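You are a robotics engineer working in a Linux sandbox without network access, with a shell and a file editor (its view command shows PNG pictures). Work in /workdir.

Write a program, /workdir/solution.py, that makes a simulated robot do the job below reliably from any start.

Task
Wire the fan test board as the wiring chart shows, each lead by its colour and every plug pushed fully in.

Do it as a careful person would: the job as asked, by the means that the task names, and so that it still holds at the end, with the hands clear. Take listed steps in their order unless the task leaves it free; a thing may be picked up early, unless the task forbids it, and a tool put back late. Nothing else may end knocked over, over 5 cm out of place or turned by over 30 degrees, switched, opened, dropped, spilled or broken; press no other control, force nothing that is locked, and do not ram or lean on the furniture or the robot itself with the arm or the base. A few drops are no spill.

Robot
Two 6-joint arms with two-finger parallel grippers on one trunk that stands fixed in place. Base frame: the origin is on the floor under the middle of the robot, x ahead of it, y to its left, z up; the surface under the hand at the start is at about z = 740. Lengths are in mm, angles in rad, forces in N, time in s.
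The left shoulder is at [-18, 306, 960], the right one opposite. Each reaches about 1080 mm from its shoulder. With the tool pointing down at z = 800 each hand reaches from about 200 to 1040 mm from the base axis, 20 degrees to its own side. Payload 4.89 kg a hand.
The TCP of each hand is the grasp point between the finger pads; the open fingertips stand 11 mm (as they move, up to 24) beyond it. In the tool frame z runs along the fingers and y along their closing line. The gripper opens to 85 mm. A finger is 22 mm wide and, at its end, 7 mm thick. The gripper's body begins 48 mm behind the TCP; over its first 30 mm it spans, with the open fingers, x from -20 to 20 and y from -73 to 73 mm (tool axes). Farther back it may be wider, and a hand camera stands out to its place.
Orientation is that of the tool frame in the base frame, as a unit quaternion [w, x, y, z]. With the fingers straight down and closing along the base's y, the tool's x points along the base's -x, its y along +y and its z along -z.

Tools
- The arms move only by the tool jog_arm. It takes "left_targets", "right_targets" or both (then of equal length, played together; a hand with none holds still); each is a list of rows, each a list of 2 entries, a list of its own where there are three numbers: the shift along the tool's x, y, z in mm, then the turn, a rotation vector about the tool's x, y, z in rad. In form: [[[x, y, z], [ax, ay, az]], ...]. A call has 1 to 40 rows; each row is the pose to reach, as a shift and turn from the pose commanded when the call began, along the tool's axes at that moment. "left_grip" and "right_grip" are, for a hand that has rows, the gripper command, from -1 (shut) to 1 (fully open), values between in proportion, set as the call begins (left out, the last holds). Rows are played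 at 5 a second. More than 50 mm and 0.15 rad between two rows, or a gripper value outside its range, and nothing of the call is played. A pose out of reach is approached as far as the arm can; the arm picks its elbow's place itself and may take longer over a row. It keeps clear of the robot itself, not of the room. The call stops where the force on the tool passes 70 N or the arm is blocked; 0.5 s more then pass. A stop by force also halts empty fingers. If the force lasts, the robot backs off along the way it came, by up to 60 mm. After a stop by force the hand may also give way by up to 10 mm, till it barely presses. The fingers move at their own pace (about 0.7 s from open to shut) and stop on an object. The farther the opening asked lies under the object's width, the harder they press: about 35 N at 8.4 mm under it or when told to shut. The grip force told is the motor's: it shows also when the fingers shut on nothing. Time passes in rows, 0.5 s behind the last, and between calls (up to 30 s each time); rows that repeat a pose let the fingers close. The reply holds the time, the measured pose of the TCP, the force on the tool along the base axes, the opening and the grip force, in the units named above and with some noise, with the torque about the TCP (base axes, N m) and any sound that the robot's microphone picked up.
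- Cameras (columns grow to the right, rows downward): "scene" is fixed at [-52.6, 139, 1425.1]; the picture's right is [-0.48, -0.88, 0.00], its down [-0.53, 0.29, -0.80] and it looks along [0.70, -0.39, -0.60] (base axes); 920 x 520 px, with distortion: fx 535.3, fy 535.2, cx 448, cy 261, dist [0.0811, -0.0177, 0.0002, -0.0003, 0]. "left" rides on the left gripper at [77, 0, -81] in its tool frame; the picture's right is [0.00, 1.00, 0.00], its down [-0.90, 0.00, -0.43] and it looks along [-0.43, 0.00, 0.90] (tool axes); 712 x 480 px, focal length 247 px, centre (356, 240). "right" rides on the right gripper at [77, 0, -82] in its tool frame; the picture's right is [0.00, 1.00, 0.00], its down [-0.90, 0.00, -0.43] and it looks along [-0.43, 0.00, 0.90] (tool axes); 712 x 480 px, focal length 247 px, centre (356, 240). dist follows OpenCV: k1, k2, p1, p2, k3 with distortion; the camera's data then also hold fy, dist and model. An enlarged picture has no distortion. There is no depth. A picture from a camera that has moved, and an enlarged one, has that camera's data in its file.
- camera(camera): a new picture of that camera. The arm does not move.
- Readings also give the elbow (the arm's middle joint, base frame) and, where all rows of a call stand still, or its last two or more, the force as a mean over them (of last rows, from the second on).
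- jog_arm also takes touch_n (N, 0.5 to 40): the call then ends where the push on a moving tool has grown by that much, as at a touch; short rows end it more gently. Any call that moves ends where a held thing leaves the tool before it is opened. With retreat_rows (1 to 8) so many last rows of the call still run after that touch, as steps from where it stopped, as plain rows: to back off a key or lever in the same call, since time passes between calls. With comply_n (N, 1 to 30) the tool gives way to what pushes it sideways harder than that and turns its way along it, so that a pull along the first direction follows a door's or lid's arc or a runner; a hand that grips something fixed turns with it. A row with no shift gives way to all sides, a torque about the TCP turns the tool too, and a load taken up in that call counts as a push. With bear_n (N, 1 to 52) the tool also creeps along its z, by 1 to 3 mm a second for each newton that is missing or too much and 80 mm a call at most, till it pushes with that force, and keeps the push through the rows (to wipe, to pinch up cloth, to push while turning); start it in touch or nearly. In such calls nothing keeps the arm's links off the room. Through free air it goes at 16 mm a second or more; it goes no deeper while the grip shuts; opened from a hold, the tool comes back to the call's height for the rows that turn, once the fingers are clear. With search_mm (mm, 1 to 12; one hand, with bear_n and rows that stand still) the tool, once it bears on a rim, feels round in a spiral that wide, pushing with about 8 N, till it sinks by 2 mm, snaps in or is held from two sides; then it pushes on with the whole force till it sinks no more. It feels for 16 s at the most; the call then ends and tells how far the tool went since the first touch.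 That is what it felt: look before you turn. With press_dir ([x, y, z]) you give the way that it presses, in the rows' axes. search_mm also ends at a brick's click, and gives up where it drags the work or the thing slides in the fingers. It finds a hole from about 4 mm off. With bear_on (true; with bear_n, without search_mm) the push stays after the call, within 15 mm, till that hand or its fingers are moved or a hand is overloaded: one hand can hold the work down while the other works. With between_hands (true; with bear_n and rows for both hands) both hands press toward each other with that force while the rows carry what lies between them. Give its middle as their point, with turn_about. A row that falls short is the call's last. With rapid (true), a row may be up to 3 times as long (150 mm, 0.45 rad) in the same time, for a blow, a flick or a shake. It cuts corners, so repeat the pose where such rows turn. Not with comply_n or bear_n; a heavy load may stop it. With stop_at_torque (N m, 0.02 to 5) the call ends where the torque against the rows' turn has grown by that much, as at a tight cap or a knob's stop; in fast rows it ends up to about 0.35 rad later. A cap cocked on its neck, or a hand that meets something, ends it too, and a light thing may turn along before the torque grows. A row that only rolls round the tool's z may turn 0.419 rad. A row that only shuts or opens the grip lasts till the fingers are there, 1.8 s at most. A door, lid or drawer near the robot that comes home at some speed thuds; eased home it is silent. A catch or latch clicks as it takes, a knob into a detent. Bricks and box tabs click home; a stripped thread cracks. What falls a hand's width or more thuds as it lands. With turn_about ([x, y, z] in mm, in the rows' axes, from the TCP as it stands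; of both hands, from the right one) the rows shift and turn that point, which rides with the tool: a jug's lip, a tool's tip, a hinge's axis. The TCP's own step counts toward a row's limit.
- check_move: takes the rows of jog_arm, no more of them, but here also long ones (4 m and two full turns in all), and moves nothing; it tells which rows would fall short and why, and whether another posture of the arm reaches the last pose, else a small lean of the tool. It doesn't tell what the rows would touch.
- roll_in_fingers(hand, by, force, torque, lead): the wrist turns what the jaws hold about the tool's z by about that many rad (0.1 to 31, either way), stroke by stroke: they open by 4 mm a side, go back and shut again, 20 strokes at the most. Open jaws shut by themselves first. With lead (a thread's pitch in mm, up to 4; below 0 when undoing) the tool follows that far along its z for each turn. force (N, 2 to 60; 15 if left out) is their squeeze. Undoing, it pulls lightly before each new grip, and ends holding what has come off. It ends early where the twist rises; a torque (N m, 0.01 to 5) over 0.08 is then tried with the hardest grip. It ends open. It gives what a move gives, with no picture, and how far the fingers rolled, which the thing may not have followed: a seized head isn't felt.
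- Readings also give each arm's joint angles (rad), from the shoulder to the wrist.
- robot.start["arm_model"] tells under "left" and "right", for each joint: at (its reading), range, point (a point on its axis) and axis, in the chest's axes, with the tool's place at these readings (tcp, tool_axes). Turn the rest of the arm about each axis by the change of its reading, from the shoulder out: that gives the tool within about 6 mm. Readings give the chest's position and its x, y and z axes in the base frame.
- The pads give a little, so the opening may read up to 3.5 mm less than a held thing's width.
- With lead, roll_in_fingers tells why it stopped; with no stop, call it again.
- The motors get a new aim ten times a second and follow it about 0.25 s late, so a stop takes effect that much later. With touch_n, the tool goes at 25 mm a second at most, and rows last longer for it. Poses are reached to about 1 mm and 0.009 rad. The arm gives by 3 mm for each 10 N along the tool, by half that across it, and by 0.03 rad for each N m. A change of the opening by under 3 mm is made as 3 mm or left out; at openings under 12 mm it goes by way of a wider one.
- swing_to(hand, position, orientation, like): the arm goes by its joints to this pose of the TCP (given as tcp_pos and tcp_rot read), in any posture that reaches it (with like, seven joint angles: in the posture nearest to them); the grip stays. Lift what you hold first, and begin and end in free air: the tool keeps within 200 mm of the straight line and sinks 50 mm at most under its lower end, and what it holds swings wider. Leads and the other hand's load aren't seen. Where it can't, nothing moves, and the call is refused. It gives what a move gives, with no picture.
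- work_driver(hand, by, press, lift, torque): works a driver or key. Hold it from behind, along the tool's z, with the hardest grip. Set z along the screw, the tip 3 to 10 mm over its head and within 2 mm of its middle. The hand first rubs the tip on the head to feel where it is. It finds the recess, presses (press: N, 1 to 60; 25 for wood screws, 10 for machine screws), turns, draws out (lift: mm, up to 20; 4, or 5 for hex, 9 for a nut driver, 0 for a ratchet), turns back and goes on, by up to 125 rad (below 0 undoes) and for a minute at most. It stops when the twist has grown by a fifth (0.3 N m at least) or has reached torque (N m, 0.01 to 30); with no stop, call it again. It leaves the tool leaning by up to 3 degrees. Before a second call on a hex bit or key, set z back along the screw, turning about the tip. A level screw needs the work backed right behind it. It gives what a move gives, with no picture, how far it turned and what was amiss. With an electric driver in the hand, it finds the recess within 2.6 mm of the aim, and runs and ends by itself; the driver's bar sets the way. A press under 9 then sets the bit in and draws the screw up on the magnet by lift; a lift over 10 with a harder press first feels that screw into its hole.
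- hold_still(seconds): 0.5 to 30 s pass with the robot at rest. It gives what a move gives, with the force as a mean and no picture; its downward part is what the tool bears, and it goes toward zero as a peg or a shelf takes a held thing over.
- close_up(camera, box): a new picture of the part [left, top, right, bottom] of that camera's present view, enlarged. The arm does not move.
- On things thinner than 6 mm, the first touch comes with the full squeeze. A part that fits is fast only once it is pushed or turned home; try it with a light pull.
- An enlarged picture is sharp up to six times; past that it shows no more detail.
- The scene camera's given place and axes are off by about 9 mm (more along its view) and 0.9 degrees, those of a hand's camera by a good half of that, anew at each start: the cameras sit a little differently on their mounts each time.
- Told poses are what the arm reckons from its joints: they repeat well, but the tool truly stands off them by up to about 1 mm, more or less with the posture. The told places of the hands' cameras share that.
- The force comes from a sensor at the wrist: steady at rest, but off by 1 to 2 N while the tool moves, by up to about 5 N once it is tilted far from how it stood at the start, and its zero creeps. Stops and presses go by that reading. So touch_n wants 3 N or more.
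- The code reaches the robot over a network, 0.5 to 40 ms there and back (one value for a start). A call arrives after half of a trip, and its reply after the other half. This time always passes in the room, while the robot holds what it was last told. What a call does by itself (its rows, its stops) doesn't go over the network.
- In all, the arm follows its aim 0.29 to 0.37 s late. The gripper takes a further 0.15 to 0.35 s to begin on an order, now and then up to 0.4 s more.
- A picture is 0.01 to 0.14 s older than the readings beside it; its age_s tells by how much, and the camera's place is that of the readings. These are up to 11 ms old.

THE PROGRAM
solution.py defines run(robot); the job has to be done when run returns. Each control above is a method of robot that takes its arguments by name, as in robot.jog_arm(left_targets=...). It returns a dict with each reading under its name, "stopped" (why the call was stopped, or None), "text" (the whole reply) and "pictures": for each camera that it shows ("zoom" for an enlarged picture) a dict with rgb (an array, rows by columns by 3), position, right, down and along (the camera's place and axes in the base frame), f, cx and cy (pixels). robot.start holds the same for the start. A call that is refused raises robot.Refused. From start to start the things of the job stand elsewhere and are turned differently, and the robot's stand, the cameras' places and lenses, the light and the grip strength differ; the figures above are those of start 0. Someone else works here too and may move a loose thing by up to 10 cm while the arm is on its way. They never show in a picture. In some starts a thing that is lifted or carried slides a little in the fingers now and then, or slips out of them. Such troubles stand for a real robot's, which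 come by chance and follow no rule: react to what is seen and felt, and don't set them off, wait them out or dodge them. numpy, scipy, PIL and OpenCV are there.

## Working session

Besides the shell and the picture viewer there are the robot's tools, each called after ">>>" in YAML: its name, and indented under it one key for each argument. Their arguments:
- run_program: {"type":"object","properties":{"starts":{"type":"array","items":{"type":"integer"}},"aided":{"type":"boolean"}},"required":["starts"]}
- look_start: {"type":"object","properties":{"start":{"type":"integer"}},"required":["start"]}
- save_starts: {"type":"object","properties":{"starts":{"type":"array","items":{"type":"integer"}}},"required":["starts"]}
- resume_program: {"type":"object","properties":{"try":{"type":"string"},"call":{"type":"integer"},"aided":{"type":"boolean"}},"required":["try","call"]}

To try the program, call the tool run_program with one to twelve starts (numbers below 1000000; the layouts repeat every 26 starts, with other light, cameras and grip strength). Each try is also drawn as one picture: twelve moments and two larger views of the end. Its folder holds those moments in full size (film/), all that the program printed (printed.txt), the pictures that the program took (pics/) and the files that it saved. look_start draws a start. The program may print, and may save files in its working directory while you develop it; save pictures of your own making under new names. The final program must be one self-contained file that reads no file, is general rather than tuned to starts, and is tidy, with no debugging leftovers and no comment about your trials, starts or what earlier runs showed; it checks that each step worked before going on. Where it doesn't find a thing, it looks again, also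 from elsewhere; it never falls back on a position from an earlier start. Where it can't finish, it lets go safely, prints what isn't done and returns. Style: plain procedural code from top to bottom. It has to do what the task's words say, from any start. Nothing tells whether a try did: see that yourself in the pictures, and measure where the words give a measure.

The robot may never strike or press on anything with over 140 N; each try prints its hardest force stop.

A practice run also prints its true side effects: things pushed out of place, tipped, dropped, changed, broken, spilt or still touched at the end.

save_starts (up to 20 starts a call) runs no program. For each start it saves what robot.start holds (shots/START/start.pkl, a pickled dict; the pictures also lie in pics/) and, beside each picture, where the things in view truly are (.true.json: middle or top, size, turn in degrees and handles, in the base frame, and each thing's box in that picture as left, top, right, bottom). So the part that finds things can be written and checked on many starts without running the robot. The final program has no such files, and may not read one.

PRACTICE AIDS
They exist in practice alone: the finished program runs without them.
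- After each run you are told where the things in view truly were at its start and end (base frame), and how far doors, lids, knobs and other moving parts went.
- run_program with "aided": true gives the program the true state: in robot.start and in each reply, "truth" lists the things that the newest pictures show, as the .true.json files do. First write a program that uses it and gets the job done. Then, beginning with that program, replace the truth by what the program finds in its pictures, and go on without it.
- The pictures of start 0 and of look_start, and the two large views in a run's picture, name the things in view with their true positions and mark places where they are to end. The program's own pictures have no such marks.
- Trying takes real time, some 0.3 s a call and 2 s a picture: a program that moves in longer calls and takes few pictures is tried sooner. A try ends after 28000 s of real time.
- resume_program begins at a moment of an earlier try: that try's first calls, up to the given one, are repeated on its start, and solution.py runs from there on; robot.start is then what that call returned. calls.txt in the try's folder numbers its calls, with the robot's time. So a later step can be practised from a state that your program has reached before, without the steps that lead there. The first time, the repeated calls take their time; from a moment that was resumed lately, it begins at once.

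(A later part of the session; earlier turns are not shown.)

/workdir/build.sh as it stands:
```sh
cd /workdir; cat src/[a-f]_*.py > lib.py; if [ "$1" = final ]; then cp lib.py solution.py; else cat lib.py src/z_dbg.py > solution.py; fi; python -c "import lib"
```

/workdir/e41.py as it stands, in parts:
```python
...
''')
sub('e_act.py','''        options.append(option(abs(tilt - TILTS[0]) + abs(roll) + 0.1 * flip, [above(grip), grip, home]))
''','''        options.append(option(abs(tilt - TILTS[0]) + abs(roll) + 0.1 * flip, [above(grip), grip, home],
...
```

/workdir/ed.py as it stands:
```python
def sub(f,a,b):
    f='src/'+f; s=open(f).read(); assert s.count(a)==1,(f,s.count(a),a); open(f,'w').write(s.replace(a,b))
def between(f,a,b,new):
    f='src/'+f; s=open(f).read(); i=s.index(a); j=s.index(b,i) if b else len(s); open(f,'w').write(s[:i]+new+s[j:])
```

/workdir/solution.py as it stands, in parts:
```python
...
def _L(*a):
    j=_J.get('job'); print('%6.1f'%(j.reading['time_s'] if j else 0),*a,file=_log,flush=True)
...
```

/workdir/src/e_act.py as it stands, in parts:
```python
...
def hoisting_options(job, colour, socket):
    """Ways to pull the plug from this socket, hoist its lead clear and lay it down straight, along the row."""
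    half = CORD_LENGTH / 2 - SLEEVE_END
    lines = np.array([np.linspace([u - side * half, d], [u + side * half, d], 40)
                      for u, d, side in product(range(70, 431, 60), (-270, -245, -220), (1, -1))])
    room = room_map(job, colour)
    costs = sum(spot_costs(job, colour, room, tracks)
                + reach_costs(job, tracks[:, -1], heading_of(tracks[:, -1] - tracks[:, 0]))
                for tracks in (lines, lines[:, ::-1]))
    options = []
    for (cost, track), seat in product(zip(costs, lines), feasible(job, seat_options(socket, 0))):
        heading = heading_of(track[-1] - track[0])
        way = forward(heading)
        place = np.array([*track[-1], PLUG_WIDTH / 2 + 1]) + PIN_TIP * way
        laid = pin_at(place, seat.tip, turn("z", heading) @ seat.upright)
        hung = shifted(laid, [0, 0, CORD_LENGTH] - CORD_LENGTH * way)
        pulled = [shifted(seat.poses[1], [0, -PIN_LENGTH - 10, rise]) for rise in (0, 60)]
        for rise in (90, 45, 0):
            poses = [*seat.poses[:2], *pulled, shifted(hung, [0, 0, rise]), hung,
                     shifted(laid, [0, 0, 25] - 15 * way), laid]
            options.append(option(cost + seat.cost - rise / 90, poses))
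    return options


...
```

```bash
cd /workdir; grep -E "leant|blocked|REFUSED|Traceback" runs/043*/log.txt | head; for r in 043_start202 043_start73 043_start81; do echo == $r; python lg.py $r 150 | sed -E 's/ c[0-9]+ w[0-9]+//; s/ok h [0-9]+ .*/ok/; s/mv STOP bear_n.*SANK/SANK/; s/ s0\.[0-9]+//g; s/push False h [0-9]+/PUSHFAIL/' | grep -v -E "^ ?[0-9.]+ SEAT [a-z]+ n1$" | cut -c1-165; done
```

```text
== 043_start202
 201.9 mv STOP touch_n: 9.0 at [572.5, -245.5, 28.6] to [574.2, -245.0, 28.1] F [0.6, 0.6, 1.0] op 12.0 TOUCH | landed [(191 -271 h101), (583 -247 h-90)]
 212.8 SEAT blue n2 | (458 -103 h-26) SUPPLY N cost 0.00 | ok
 257.0 OVER blue [(488 -135 h-60)] | lay hoist [371.0, -245.0, 503.0] to [-14.0, -245.0] cost 11.27 | landed [(336 -128 h-40), (-17 -242 h89)]
 331.9 SEAT blue n2 | (-17 -243 h89) SUPPLY N cost 0.00
 384.4 SANK | ok
 395.7 SEAT blue n1 | (330 -131 h-38) MOTOR COM op 18 cost 0.53 | ok
 434.4 SEAT red n2 | (38 -71 h13) MOTOR HIGH cost 0.00 | ok
 478.8 OVER red [(18 -90 h55)] | lay hoist [371.0, -245.0, 503.0] to [-14.0, -245.0] cost 1.76 | landed [(378 -288 h-100), (-23 -245 h90)]
 552.1 SEAT yellow n2 | (545 -248 h-117) MOTOR MED flip cost 0.42 | ok
 608.4 SEAT yellow n1 | (208 -187 h113) SWITCH 2 op 18 slide 0 wd 18 cost 0.77
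 627.5 mv STOP touch_n: 3.5 at [224.8, -179.6, 36.8] to [221.5, -180.9, 27.1] F [0.9, -1.2, 4.2] op 17.9 TOUCH
 630.8 FAILED SWITCH 2
 638.7 SEAT yellow n1 | (208 -181 h119) SWITCH 2 tilt 0.22 op 18 slide 0 wd 15 cost 0.94 | ok
 684.8 SEAT green n2 | (391 -45 h9) CAPACITOR B cost 0.00 | ok
 723.2 OVER green [(256 -143 h74)] | lay hoist [189.0, -245.0, 503.0] to [574.0, -245.0] cost 6.94 | landed [(572 -240 h-113), (173 -216 h90)]
 803.6 SEAT red n2 | (-23 -246 h90) SWITCH 3 cost 0.00
 852.4 SANK | ok
 865.9 SEAT red n1 | (335 -295 h-104) MOTOR HIGH flip cost 0.32 | ok
 918.1 SEAT purple n2 | (569 -11 h-5) MOTOR AUX op 18 cost 0.67 | ok
 958.8 OVER purple [(615 -17 h-29)] | lay hoist [431.0, -220.0, 503.0] to [46.0, -220.0] cost 7.62 | landed [(432 -200 h-79), (39 -219 h89)]
1032.8 SEAT purple n2 | (432 -199 h-79) CAPACITOR A cost 0.07 | ok
1075.3 SEAT purple n1 | (192 -200 h80) MOTOR AUX op 18 cost 0.61 | ok
1129.9 SEAT green n2 | (568 -239 h-109) CAPACITOR B tilt 0.50 cost 0.16 | ok
1176.0 SEAT green n1 | (219 -136 h53) MOTOR MAIN slide 0 wd 19 cost 2.43
1189.1 mv STOP touch_n: 3.5 at [228.6, -143.7, 30.7] to [227.9, -142.7, 27.1] F [0.5, 0.6, 0.6] op 22.9 TOUCH
1198.8 mv STOP touch_n: 9.0 at [277.2, -128.2, 113.6] to [384.0, -48.8, 77.8] F [-5.5, 3.7, -1.1] op 12.5 TOUCH
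1198.8 ASIDE | lay aside [352.0, -135.0] to [352.0, -135.0] cost 0.68
1200.4 mv STOP touch_n: 9.0 at [279.3, -128.2, 113.9] to [351.7, -135.3, 113.8] F [-8.6, 4.6, -1.6] op 12.5 TOUCH
1207.9 MOVED MOTOR MAIN | landed [(280 -107 h63)]
1211.4 SEAT green n1 | (280 -107 h63) MOTOR MAIN slide 38 wd 53 cost 0.98 | ok
1250.7 SEAT white n2 | (-40 -208 h-37) MOTOR LOW cost 0.02
1272.9 ASIDE | lay aside [348.0, -212.0] to [348.0, -212.0] cost 3.52
1297.6 MOVED MOTOR LOW | landed [(360 -212 h-80), (8 -167 h68)]
1304.1 SEAT white n2 | (360 -212 h-79) MOTOR LOW cost 0.00 | ok
1344.9 OVER white [(82 -183 h81)] | lay hoist [251.0, -245.0, 503.0] to [-134.0, -245.0] cost 0.39 | landed [(251 -279 h-100), (-143 -246 h94)]
1416.4 SEAT white n2 | (-144 -248 h95) SWITCH 1 cost 0.00
1465.7 SANK | ok
1480.4 SEAT white n1 | (226 -284 h-104) MOTOR LOW flip cost 0.31 | ok
1538.1 ROW w 84 [-0.5, 0.1, 0.5, 0.1, 0.7, -0.2, -0.8, -0.3, -0.1, -0.3, -0.3, -0.9, -1.0, -0.4]
1542.2 END cpu 198
== 043_start73
 151.2 push True h 3 8.0/6 9.5/12 12.7/16 14.9/21 delta [0.2, 14.9, 0.2] F [1.0, -22.0, 1.0]
 156.2 OVER red [(69 -152 h54)] | lay hoist [491.0, -220.0, 503.0] to [106.0, -220.0] cost 9.67 | landed [(506 -243 h-95), (99 -222 h91)]
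 232.8 SEAT red n2 | (506 -243 h-95) MOTOR HIGH flip cost 0.31 | ok
 293.5 SEAT red n1 | (115 -199 h79) SWITCH 3 roll 0.15 cost 0.15
 334.2 SANK | ok
 355.3 SEAT brown n2 | (182 -114 h47) SWITCH IN slide 0 wd 19 cost 0.28
 373.6 mv STOP touch_n: 3.5 at [189.3, -119.7, 34.7] to [187.3, -118.3, 27.1] F [0.8, -0.5, 0.6] op 23.1 TOUCH
 377.1 FAILED SWITCH IN
 382.1 SEAT green n2 | (374 -108 h31) CAPACITOR B cost 0.27 | ok
 425.1 OVER green [(332 -129 h54)] | lay hoist [611.0, -270.0, 503.0] to [226.0, -270.0] cost 2.40 | landed [(214 -272 h91), (613 -301 h-99)]
 503.4 SEAT green n2 | (214 -272 h94) MOTOR MAIN cost 0.00
 556.6 SANK | ok
 569.8 SEAT green n1 | (584 -334 h-133) CAPACITOR B flip op 18 cost 0.75 | ok
 624.6 SEAT brown n2 | (178 -116 h45) SWITCH IN op 18 lean 0.25 cost 2.06
 644.6 mv ok opening: 0 at [178.7, -126.1, 30.5] to F [0.5, -0.7, 2.9] op 13.2 | ok
 668.6 OVER brown [(191 -33 h0)] | lay hoist [491.0, -270.0, 503.0] to [106.0, -270.0] cost 5.52 | landed [(101 -269 h89), (486 -212 h-68)]
 751.4 SEAT brown n2 | (102 -268 h90) SWITCH IN roll 0.15 cost 0.15
 802.6 SANK | ok
 838.3 SEAT brown n1 | (401 -215 h-105) SUPPLY L flip op 18 cost 1.60
 854.6 mv STOP touch_n: 3.5 at [393.1, -212.8, 29.8] to [394.5, -212.9, 27.1] F [1.4, -1.7, 2.2] op 18.1 TOUCH | ok
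 904.0 SEAT blue n2 | (418 -52 h-20) SUPPLY N cost 0.00 | ok
 948.1 OVER blue [(507 -25 h-61)] | lay hoist [431.0, -220.0, 503.0] to [46.0, -220.0] cost 1.06 | landed [(428 -159 h-75), (36 -220 h81)]
1025.7 SEAT blue n2 | (36 -220 h81) SUPPLY N cost 0.01 | ok
1083.3 SEAT blue n1 | (401 -157 h-68) MOTOR COM flip cost 0.31 | ok
1135.2 SEAT purple n2 | (574 24 h-9) MOTOR AUX tilt 0.22 op 18 lean 0.25 cost 3.07 | ok
1181.7 OVER purple [(605 -24 h-33)] | lay hoist [611.0, -245.0, 503.0] to [226.0, -245.0] cost 1.68 | landed [(608 -223 h-79), (214 -242 h88)]
1259.0 SEAT purple n2 | (214 -241 h88) MOTOR AUX cost 0.00 | ok
1317.4 SEAT purple n1 | (586 -217 h-84) CAPACITOR A flip cost 0.31 | ok
1368.2 SEAT white n2
1368.2 LAY white [(-4 -189 h9), (-51 -196 h9)] | lay lift [9.0, -238.0] to [297.0, -216.0] cost 4.35 | landed [(345 -213 h-90), (2 -161 h72)]
1436.3 SEAT white n2 | (345 -213 h-89) MOTOR LOW flip cost 0.31 | ok
1497.2 OVER white [(97 -157 h79)] | lay hoist [431.0, -245.0, 503.0] to [46.0, -245.0] cost 0.47 | landed [(436 -274 h-95), (34 -245 h90)]
1570.5 SEAT white n2 | (437 -274 h-95) MOTOR LOW flip cost 0.31 | ok
1625.5 SEAT white n1 | (77 -274 h115) SWITCH 1 tilt 0.22 roll 0.15 cost 0.97 | PUSHFAIL 4.2/10 5.3/16 5.5/23 5.7/31 R12.0 5.6/8 5.6/14 5.9/21 6.5/28 7.6/35 R12.0 10.
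1697.0 ASIDE
1697.0 unconfirmed 40 False
1715.7 MOVED SWITCH 1 | landed [(93 -271 h100)]
1722.2 SEAT white n1 | (93 -271 h99) SWITCH 1 tilt 0.22 roll 0.15 cost 0.97 | ok
1770.2 ROW w 84 [-0.0, 1.0, 0.2, 0.4, -0.1, -0.8, -0.4, -0.1, 0.2, 0.3, -1.2, -0.8, -0.8, -0.2]
1774.2 END cpu 230
== 043_start81
 230.3 landed [(375 -238 h-81), (-25 -244 h88)]
 230.3 SEAT blue n2 | (466 -120 h32) MOTOR COM cost 0.00 | ok
 272.8 OVER blue [(446 -146 h-20)] | lay hoist [611.0, -220.0, 503.0] to [226.0, -220.0] cost 9.55 | landed [(216 -219 h90), (622 -264 h-107)]
 355.2 SEAT blue n2 | (216 -219 h90) SUPPLY N cost 0.00 | ok
 408.5 SEAT blue n1 | (490 -267 h-123) MOTOR COM flip cost 0.31 | ok
 462.9 SEAT red n2 | (45 -142 h5) MOTOR HIGH cost 0.00 | ok
 508.6 OVER red [(17 -146 h63)] | lay hoist [431.0, -220.0, 503.0] to [46.0, -220.0] cost 2.92 | landed [(445 -239 h-97), (37 -219 h99)]
 583.2 SEAT red n2 | (444 -239 h-98) MOTOR HIGH flip cost 0.31 | ok
 638.5 SEAT red n1 | (53 -205 h85) SWITCH 3 cost 0.01 | ok
 683.0 SEAT yellow n2 | (8 -244 h75) SWITCH 2 cost 0.00 | ok
 739.9 SEAT yellow n1 | (275 -226 h-95) MOTOR MED flip cost 0.31 | ok
 789.7 SEAT green n2
 789.7 LAY green [(428 -168 h108), (429 -144 h86)] | lay drag [524.0, -155.0] to [549.0, -125.0] cost 7.23 | landed [(453 -157 h120), (453 -138 h103)]
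 828.1 SEAT green n2
 828.1 LAY green [(453 -157 h120), (453 -138 h103)] | lay drag [538.0, -126.0] to [149.0, -230.0] cost 5.36 | landed [(63 -237 h95), (70 -268 h132)]
 881.0 SEAT purple n2 | (555 -15 h-19) MOTOR AUX tilt 0.50 slide 0 wd 14 cost 1.62 | ok
 928.9 OVER purple [(598 -31 h-29)] | lay hoist [611.0, -245.0, 503.0] to [226.0, -245.0] cost 3.15 | landed [(216 -245 h89), (609 -218 h-78)]
1007.1 SEAT purple n2 | (216 -244 h90) MOTOR AUX cost 0.00 | ok
1062.2 SEAT purple n1 | (587 -214 h-81) CAPACITOR A roll -0.15 flip cost 0.51 | ok
1112.2 SEAT green n2 | (69 -268 h132) CAPACITOR B roll -0.15 cost 0.36
1137.3 ASIDE | lay aside [551.0, -158.0] to [551.0, -158.0] cost 2.39
1165.5 MOVED CAPACITOR B | landed [(228 -236 h84), (561 -150 h-50)]
1169.8 SEAT green n2 | (228 -236 h84) MOTOR MAIN cost 0.00 | ok
1215.8 OVER green [(559 -150 h-64)] | lay hoist [611.0, -220.0, 503.0] to [226.0, -220.0] cost 0.98 | landed [(214 -219 h89), (607 -204 h-80)]
1293.0 SEAT green n2 | (214 -219 h89) MOTOR MAIN cost 0.00 | ok
1346.8 SEAT green n1 | (582 -200 h-81) CAPACITOR B roll -0.15 flip cost 0.82 | ok
1394.7 SEAT white n2 | (-37 -77 h-19) MOTOR LOW lean 0.25 cost 0.62
1417.6 ASIDE | lay aside [269.0, -236.0] to [269.0, -236.0] cost 1.75
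1439.5 MOVED MOTOR LOW | landed [(-8 -105 h40), (279 -230 h-70)]
1445.2 SEAT white n2 | (-9 -104 h40) SWITCH 1 cost 0.12 | ok
1482.1 OVER white [(225 -211 h-91)] | lay hoist [311.0, -245.0, 503.0] to [-74.0, -245.0] cost 0.26 | landed [(-86 -245 h90), (308 -226 h-79)]
1561.3 SEAT white n2 | (-85 -245 h90) SWITCH 1 roll 0.15 cost 0.15 | ok
1620.2 SEAT white n1 | (220 -211 h-90) MOTOR LOW flip cost 0.31 | ok
1675.2 ROW w 87 [-0.2, 0.3, -0.1, -1.0, -0.7, -0.5, -0.5, 0.1, 0.2, 0.8, -1.1, 0.3, -0.6, -1.1]
1679.1 END cpu 224
```

```bash
cd /workdir && echo "push true/false in 036-039:" $(cat runs/03[6-9]*/log.txt | grep -c "push True") $(cat runs/03[6-9]*/log.txt | grep -c "push False"); echo "in 042-043:" $(cat runs/04[23]*/log.txt | grep -c "push True") $(cat runs/04[23]*/log.txt | grep -c "push False"); cat runs/03[5-9]*/log.txt runs/04[23]*/log.txt | grep -E "plug_in|push False" | grep -B1 "push False" | grep -v '^--' | sed -E 's/^ *[0-9.]+ +//' | cut -c1-230; head -c 1200 runs/040_start83/calls.txt; grep -n -i -E "force|stop" runs/040_start83/calls.txt | grep -v touch | head -5 | cut -c1-300
```

```text
push true/false in 036-039: 168 1
in 042-043: 89 3
plug_in (87 -86 h27 s0.89) SWITCH 2 tilt 0.35 roll -0.00  op 18 slide 0 wd 12 cost 2.07
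push False h 12 3.1/5 4.2/11 5.5/17 6.6/25 R12.1 6.2/7 6.5/17 6.6/23 10.1/25 13.3/25 17.7/25 21.6/25 24.1/29 24.2/38 delta [0.2, 24.1, 2.4] F [-4.0, -38.0, -0.0]
plug_in (37 -246 h94 s0.95) SWITCH 1 tilt 0.22 roll 0.15  op 24 cost 0.31
push False h 15 5.7/16 rise5.5 L-2.4 3.3/7 4.5/12 6.0/19 6.1/27 R12.0 5.3/5 5.6/13 5.8/21 6.2/29 7.5/35 R12.0 4.4/8 4.6/17 4.6/26 4.8/33 10.6/31 15.7/29 15.8/37 16.0/46 delta [3.9, 16.0, 1.6] F [-13.0, -46.0, -1.0]
plug_in (76 -157 h75 s0.94) SWITCH 1 tilt 0.22 roll 0.15  op 24 cost 0.61
push False h 18 5.1/16 rise4.4 L-1.8 5.3/3 6.5/8 6.6/15 7.8/23 8.0/32 R12.0 5.0/8 5.2/16 5.8/23 6.0/30 11.1/28 15.1/29 17.2/35 delta [1.7, 17.2, -3.1] F [-8.0, -35.0, 0.0]
plug_in (77 -274 h115 s0.96) SWITCH 1 tilt 0.22 roll 0.15  op 24 cost 0.97
push False h 22 4.2/10 5.3/16 5.5/23 5.7/31 R12.0 5.6/8 5.6/14 5.9/21 6.5/28 7.6/35 R12.0 10.2/1 10.5/8 10.7/15 10.6/22 11.0/30 15.9/28 20.0/28 20.1/36 20.4/43 20.6/50 delta [1.6, 20.4, 6.4] F [5.0, -51.0, 8.0]
1 5.5 s jog_arm
2 12.0 s jog_arm
3 12.0 s close_up
4 13.5 s jog_arm
5 13.5 s close_up
6 15.7 s jog_arm
7 15.7 s close_up
8 19.3 s jog_arm
9 19.3 s close_up
10 22.9 s jog_arm
11 22.9 s close_up
12 26.4 s jog_arm
13 26.4 s close_up
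14 26.5 s check_move
15 28.6 s jog_arm
16 28.6 s close_up
17 29.4 s close_up
18 35.0 s check_move
19 37.0 s jog_arm
20 37.0 s close_up
21 40.5 s check_move
22 44.0 s jog_arm
23 46.1 s jog_arm
24 48.1 s jog_arm
25 56.1 s jog_arm
26 58.0 s jog_arm
27 59.4 s jog_arm
28 60.5 s jog_arm
29 61.6 s jog_arm
30 62.6 s jog_arm
31 64.3 s jog_arm
32 65.5 s jog_arm
33 65.6 s check_move
34 67.8 s jog_arm
35 67.8 s close_up
36 68.5 s close_up
37 72.5 s check_move
38 74.6 s jog_arm
39 74.6 s close_up
40 77.7 s check_move
41 80.4 s jog_arm
42 82.7 s jog_arm
43 84.7 s jog_arm
44 92.0 s jog_arm
45 94.0 s jog_arm
46 95.3 s jog_arm
47 96.3 s jog_arm
48 97.4 s jog_arm
49 98.2 s jog_arm
50 99.9 s jog_arm
51 101.1 s jog_arm
52 101.2 s check_move
53 103.2 s jog_arm
54 103.3 s close_up
55 104.0 s close_up
56 110.8 s check_move
57 113.1 s jog_arm
58 113.1 s close_up
59 116.2 s check_move
60 119.3 s jog_arm
61 121.3 s jog_arm
62 123.2 s jog_arm
63 138.7 s jog_arm
64 139.8 s jog_arm
65
```

```bash
cd /workdir && sh build.sh final && awk 'length>109{print FILENAME": "FNR": "length}' solution.py; python unused.py 2>&1 | tail -5; grep -n -B6 -A3 "^# -* the job" solution.py; head -c 120 src/f_run.py | od -c | head -3; python - <<'EOF'
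import re
s=open('/workdir/solution.py').read()
print('runs of 3+ blank lines:',len(re.findall(r'\n{4,}',s)), 'ends', repr(s[-20:]))
print([w for w in ('pickle','open(','truth','DEBUG','_L(') if w in s])
EOF
```

```text
solution.py: 1536: 111
unused run
1571-    else:
1572-        job.failed.append(grip)
1573-        let_go(job)
1574-        check_row(job, [socket])
1575-
1576-
1577:# ---------------------------------------------------------------- the job
1578-
1579-def open_sockets(job, colour):
1580-    return sorted((socket for socket in CHART[colour] if socket not in job.seated), key=SOCKETS.get)
0000000   #       -   -   -   -   -   -   -   -   -   -   -   -   -   -
0000020   -   -   -   -   -   -   -   -   -   -   -   -   -   -   -   -
*
runs of 3+ blank lines: 0 ends 'plugs are seated.")\n'
[]
```

```bash
cd /workdir && python - <<'EOF'
from ed import *
sub('e_act.py','"""Ways to pull the plug from this socket, hoist its lead clear and lay it down straight, along the row."""','"""Ways to pull the plug from this socket, hoist its lead clear and lay it down along the row."""')
EOF
sh build.sh final; awk 'length>109{print FILENAME": "FNR": "length}' solution.py; python - <<'EOF'
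import re
s=open('/workdir/solution.py').read()
print([(m[1].count('\n'),m[2]) for m in re.finditer(r'(\n+)# -{20,} (.*)',s)])
EOF
cat src/c_cam.py
```

```text
[(3, 'geometry'), (3, "the arms' reach"), (3, 'moving'), (3, 'pictures'), (3, 'finding the board'), (3, 'seeing the leads'), (3, 'taking hold'), (3, 'plugging in'), (3, 'laying a lead out anew'), (3, 'the job')]
# ---------------------------------------------------------------- pictures

def camera_pose(picture):
    return frame(picture["position"],
                 np.column_stack([picture["right"], picture["down"], picture["along"]]))


def as_view(picture, pose):
    """A picture with its camera's pose in the frame that it will be asked about."""
    return SimpleNamespace(
        rgb=picture["rgb"], told=camera_pose(picture), pose=pose, f=picture["f"],
        centre=np.array([picture["cx"], picture["cy"]]) - 0.5, dist=picture.get("dist"))


def project(view, points):
    local = apply(np.linalg.inv(view.pose), points)
    flat = local[..., :2] / np.maximum(local[..., 2:], 1.0)
    if view.dist is not None:
        r2 = np.minimum((flat ** 2).sum(-1, keepdims=True), 2.0)
        flat = flat * (1 + view.dist[0] * r2 + view.dist[1] * r2 ** 2)
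    return view.centre + view.f * flat


def on_plane(view, pixels, axis, level):
    """Where the pixels' rays meet the plane at which this coordinate has this level."""
    flat = (np.asarray(pixels, float) - view.centre) / view.f
    rays = np.concatenate([flat, np.ones_like(flat[..., :1])], -1) @ view.pose[:3, :3].T
    eye = view.pose[:3, 3]
    return eye + rays * (level - eye[axis]) / rays[..., axis:axis + 1]


def sample(view, points):
    """The picture's colours at a two-dimensional array of points, and which are in the picture."""
    pixels = project(view, points).astype(np.float32)
    height, width = view.rgb.shape[:2]
    seen = ((pixels >= 0) & (pixels <= [width - 1, height - 1])).all(-1)
    colours = cv2.remap(view.rgb, pixels, None, cv2.INTER_LINEAR, borderMode=cv2.BORDER_REPLICATE)
    return colours.astype(np.float32), seen


def look(job, points):
    """A picture from the hand, enlarged to just hold these board-frame points."""
    arm = job.arm
    whole = as_view(job.robot.start["pictures"][arm.name], tool_pose(job) @ arm.mount @ arm.camera_fix)
    size = np.array(PICTURE_SIZE)
    pixels = np.clip(project(whole, points), 0, size)
    low, high = pixels.min(0), pixels.max(0)
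    extent = size * np.clip(((high - low) / size).max(), 1 / 6, 1)
    corner = np.clip((low + high - extent) / 2, 0, size - extent)
    box = [int(round(v)) for v in (*corner, *(corner + extent))]
    picture = job.robot.close_up(camera=arm.name, box=box)["pictures"]["zoom"]
    return as_view(picture, np.linalg.inv(arm.board) @ camera_pose(picture) @ arm.camera_fix)


def peaks(score, least, apart):
    """Row, column (to a fraction of a pixel) and value of each local maximum, best first."""
    top = (score == cv2.dilate(score, np.ones((apart, apart), np.uint8))) & (score > least)
    found = []
    for i, j in np.argwhere(top[1:-1, 1:-1]) + 1:
        fine = [(a - c) / (2 * min(a - 2 * b + c, -1e-9))
                for a, b, c in (score[i - 1:i + 2, j], score[i, j - 1:j + 2])]
        found.append((i + fine[0], j + fine[1], score[i, j]))
    return sorted(found, key=lambda peak: -peak[2])


# ---------------------------------------------------------------- finding the board

def board_marks():
    """Points on and round the board, with how light (-1 black to 1 white) and how red each looks."""
    marks = [(u, d, LID_Z, 1, 0) for u in (-14, 5, 22, 80, 98, 116) for d in (8, 24, 58)]    # switch
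    marks += [(u, d, LID_Z + 9, -1, 0) for u in (45, 57) for d in (30, 40)]
    marks += [(u, d, LID_Z, 0, 0) for u in (145, 155, 195, 205) for d in (10, 35, 60)]       # supply
    marks += [(*(BUTTON + [u, d, 0]), 0, 1) for u in (-4, 4) for d in (-3, 3)]
    marks += [(u, d, LID_Z, -0.7, 0) for u in (235, 255, 275, 410, 432) for d in (6, 16)]    # motor
    marks += [(u, 0, 68, -0.7, 0) for u in (265, 300, 333, 367, 400)]
    marks += [(u, 8, LID_Z, 1, 0) for u in (460, 475, 490, 505, 522)]                        # capacitor
    marks += [(u, d, LID_Z + 17, -1, 0) for u in (483, 499) for d in (30, 40)]
    marks += [(u, 150, 70, 0, 0.35) for u in (80, 140, 200, 450)]                            # chart
    marks += [(u, 195, 230, 0.5, 0) for u in (110, 160, 370, 420)]
    marks += [(u, -25, 0, 0, 0) for u in (-10, 50, 110, 240, 330, 420, 490)]                 # bench
    return np.array(marks, float)


def likeness(view, poses):
    """How well the picture bears out each of these poses of the board, from 0 to 1."""
    marks = board_marks()
    rgb, seen = sample(view, marks[:, :3] @ poses[:, :3, :3].transpose(0, 2, 1) + poses[:, None, :3, 3])
    logs = np.log(rgb + 25)
    score = 1
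    for found, expected, noise in ((logs.mean(-1), marks[:, 3], 0.5),
                                   (logs[..., 0] - logs[..., 1], marks[:, 4], 0.1)):
        found = np.where(seen, found - found.mean(1, keepdims=True), 0)
        expected = expected - expected.mean()
        score *= np.maximum(found @ expected, 0) / np.linalg.norm(expected) / np.sqrt(
            (found ** 2).sum(1) + noise)
    return score


def about_button(shifts, degrees):
    """Small moves of the board: shifts along u and d, and turns round its red button."""
    return np.array([board_frame(*(BUTTON + [u, d, 0]), np.radians(angle)) @ frame(-BUTTON, np.eye(3))
                     for u, d, angle in product(shifts, shifts, degrees)])


def board_candidates(view):
    """The best few poses of the board that have its button on a red spot of this picture."""
    x, y = np.meshgrid(np.arange(0, 1400, 3.0), np.arange(-900, 900, 3.0))
    level = np.stack([x, y, np.full_like(x, BENCH_Z + BUTTON[2])], -1)
    rgb, seen = sample(view, level)
    red = seen * np.clip((rgb[..., 0] - rgb[..., 1:].max(-1)) / (rgb[..., 0] + 30) - 0.2, 0, 0.2) * 5
    spots = cv2.GaussianBlur(red, (0, 0), 2) - 2 * cv2.blur(red, (23, 23))
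    turns = about_button([0], range(360))
    found = []
    for i, j, _ in peaks(spots, 0.15, 9)[:60]:
        poses = frame(level[round(i), round(j)] - BUTTON, np.eye(3)) @ turns
        scores = likeness(view, poses)
        found.append((scores.max(), poses[scores.argmax()]))
    return [pose for _, pose in sorted(found, key=lambda pair: -pair[0])[:4]]


def guess_board(pictures):
    """The rough pose of the board on which the pictures agree best, or None if they leave doubt."""
    views = [as_view(picture, camera_pose(picture)) for picture in pictures]
    nudges = about_button(range(-32, 33, 4), np.arange(-6, 7, 1.5))
    best, guess = 0.42, None
    for candidate in (pose for view in views for pose in board_candidates(view)):
        scores = np.array([likeness(view, candidate @ nudges) for view in views])
        support = scores.max(1) ** 2
        if support.sum() > best:
            mean = np.average(candidate @ nudges[scores.argmax(1)], 0, support ** 2)
            best, guess = support.sum(), board_frame(*mean[:3, 3], np.arctan2(mean[1, 0], mean[0, 0]))
    return guess


def find_rings(view, u_from, u_to, z_range, least=0.8):
    """Pixels of the sockets' brass rings in this part of the board's face."""
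    scale = 3
    u, z = np.meshgrid(np.arange(u_from - 10, u_to + 10, 1 / scale),
                       np.arange(SOCKET_Z - z_range - 10, SOCKET_Z + z_range + 10, 1 / scale))
    rgb, seen = sample(view, np.stack([u, np.zeros_like(u), z], -1))
    brass = (rgb[..., :2].mean(-1) - rgb[..., 2]) / (rgb.mean(-1) + 20)
    radius = np.hypot(*np.mgrid[-10 * scale:10 * scale + 1, -10 * scale:10 * scale + 1]) / scale
    ring = cv2.GaussianBlur(((radius > 2.5) & (radius < 7)).astype(np.float32), (0, 0), 1.5)
    score = cv2.matchTemplate(brass, ring, cv2.TM_CCOEFF_NORMED)
    whole = cv2.erode(seen.astype(np.uint8), np.ones((16 * scale, 16 * scale), np.uint8))
    score *= whole[10 * scale:-10 * scale, 10 * scale:-10 * scale]
    centres = [[u_from + j / scale, 0, SOCKET_Z - z_range + i / scale]
               for i, j, _ in peaks(score, least, 12 * scale)]
    return project(view, np.reshape(centres, (-1, 3)))


def match_row(points):
    """The shift and turn that lays the row of sockets on these points, or None if unclear."""
    flat = points[:, 0] + 1j * points[:, 1]
    fits = []
    for a in flat:
        for b in flat[flat.real > a.real + 100]:
            for first in ROW[:, 0]:
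                for last in ROW[np.abs((ROW[:, 0] - first) / abs(b - a) - 1) < 0.07, 0]:
                    along = (b - a) / (last - first)
                    origin = a - first * along
                    miss = np.abs(origin + along * ROW[:, :1] - flat).min(1)
                    fits.append((np.maximum(1 - (miss / 6) ** 2, 0).sum(), origin, along))
    if not fits:
        return None
    score, origin, along = max(fits, key=lambda fit: fit[0])
    rival = max([fit[0] for fit in fits if abs(fit[1] - origin) > 20], default=0)
    if score < 6 or score < rival + 0.8:
        return None
    yaw = np.angle(along)
    origin += 254 * (along - np.exp(1j * yaw))
    return board_frame(origin.real, origin.imag, 0, yaw)


def viewpoint(target, distance, heading, tilt):
    """The pose from which the hand's camera has the target just above the fingertips."""
    rotation = attitude(heading, tilt)
    return frame(np.array(target, float) - rotation @ (
        np.array([77, 0, -81]) + distance * np.array([-0.4, 0, 0.917])), rotation)


def sight_row(job):
    """Look at the row from well above the bench and move the board's frame onto it."""
    arm = job.arm
    for distance, heading in ((330, 0), (330, 0.3), (330, -0.3), (400, 0)):
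        poses = [viewpoint([u, 0, SOCKET_Z], distance, heading, 0.35) for u in (254, 320, 190, 390, 460)]
        costs = strain(arm, poses)[0] + 0.1 * np.arange(len(poses))
        if np.isinf(costs.min()):
            continue
        if not travel(job, poses[costs.argmin()], opening=22):
            return False
        view = look(job, [[-60, 0, SOCKET_Z], [570, 0, SOCKET_Z]])
        correction = match_row(on_plane(view, find_rings(view, -80, 590, 50, 0.65), 2, SOCKET_Z))
        if correction is not None:
            arm.board = arm.board @ correction
            return True
    return False


def fit_camera(arm, sightings):
    """Fit the camera's true place on its hand, and the board's, to the rings that were seen."""
    board = arm.board

    def unpack(v):
        return (frame(v[:3], Rotation.from_rotvec(v[3:6] / 100).as_matrix()),
                board @ board_frame(*v[6:9], v[9] / 100))

    def misses(v):
        fix, placed = unpack(v)
        terms = [v[:3] / 6, v[3:6] / 0.8, [(placed[2, 3] - BENCH_Z) / 1.0]]
        for view, sockets, pixels in sightings:
            view.pose = np.linalg.inv(placed) @ view.told @ fix
            depth = apply(np.linalg.inv(view.pose), sockets)[:, 2:]
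            terms.append(((project(view, sockets) - pixels) * depth / view.f / 0.6).ravel())
        return np.concatenate(terms)

    start = np.r_[arm.camera_fix[:3, 3],
                  Rotation.from_matrix(arm.camera_fix[:3, :3]).as_rotvec() * 100, np.zeros(4)]
    arm.camera_fix, arm.board = unpack(least_squares(misses, start, loss="soft_l1", f_scale=2).x)


def calibrate(job):
    """See the sockets from several sides, to learn how the camera sits on the hand."""
    arm = job.arm
    sightings = []
    for distance, heading, tilt in ((300, 0, 0.3), (240, 0.7, 0.35), (210, 0, 0.7),
                                    (240, -0.7, 0.35), (215, 0, 0.05)):
        places = np.arange(90, 500, 40)
        poses = [viewpoint([u, 0, SOCKET_Z], distance, heading, tilt) for u in places]
        costs = strain(arm, poses)[0] + np.abs(places - 290) / 500
        if np.isinf(costs.min()) or not travel(job, poses[costs.argmin()], opening=22):
            continue
        u = places[costs.argmin()]
        view = look(job, [[u - 150, 0, SOCKET_Z], [u + 150, 0, SOCKET_Z]])
        pixels = find_rings(view, -20, 530, 14)
        gaps = np.linalg.norm(on_plane(view, pixels, 1, 0)[:, None] - ROW, axis=-1)
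        good = gaps.min(1, initial=99) < 14
        if good.sum() >= 3:
            sightings.append((view, ROW[gaps[good].argmin(1)], pixels[good]))
            fit_camera(arm, sightings)
    return len(sightings) >= 3


def find_board(job):
    """Find the board, park the arm that reaches it less well and calibrate the other one."""
    arms = [make_arm(job.robot.start, name) for name in HANDS]
    pictures = list(job.robot.start["pictures"].values())
    middle = [viewpoint([u, 0, SOCKET_Z], 330, 0, 0.35) for u in (100, 254)]
    for _ in range(4):
        guess = guess_board(pictures)
        if guess is not None:
            for arm in arms:
                arm.board = guess
            working, job.arm = sorted(arms, key=lambda arm: np.minimum(strain(arm, middle)[0], 9).sum())
            parked = park(job)
            job.arm = working
            if parked and sight_row(job) and calibrate(job):
                return True
        for job.arm in arms:
            job.arm.board = np.eye(4)
            move(job, shifted(job.arm.aim, [0, 0, 50]), opening=22)
        pictures = [job.robot.camera(camera=name)["pictures"][name] for name in ("scene", *HANDS)]
    return False
```

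```bash
cd /workdir && cp solution.py old/solution_044.py && rm -rf old/src_044 && cp -r src old/src_044 && md5sum solution.py && df -h /workdir | tail -1 && ls -d runs/*_start{95,96,97,98,99,126,127,50,77,78,131,80} 2>/dev/null; ls shots | sort -n | tr '\n' ' ' | cut -c1-400
```

```text
6a8e20444f66cf03ba291b70cbfe6608  solution.py
/dev/vda        252G   11G   72G  13% /
0 1 2 3 4 5 6 7 8 9 10 11 12 13 14 15 16 17 18 19 20 21 22 23 24 25 58 71 83 85 100 101 102 103 104 105 106 107 108 109 110 111 112 113 114 115 116 117 118 119 200 201 202 203 204 205 206 207 208 209 210 211 212 213 214 215 216 217 218 219 220 221 222 223 224 225 226 227 228 229 230 231 232 233 234 235 236 237 238 239 240 241 242 243 244 245 246 247 248 249 250 251 252 253 254 255 256 257 258 259 
```

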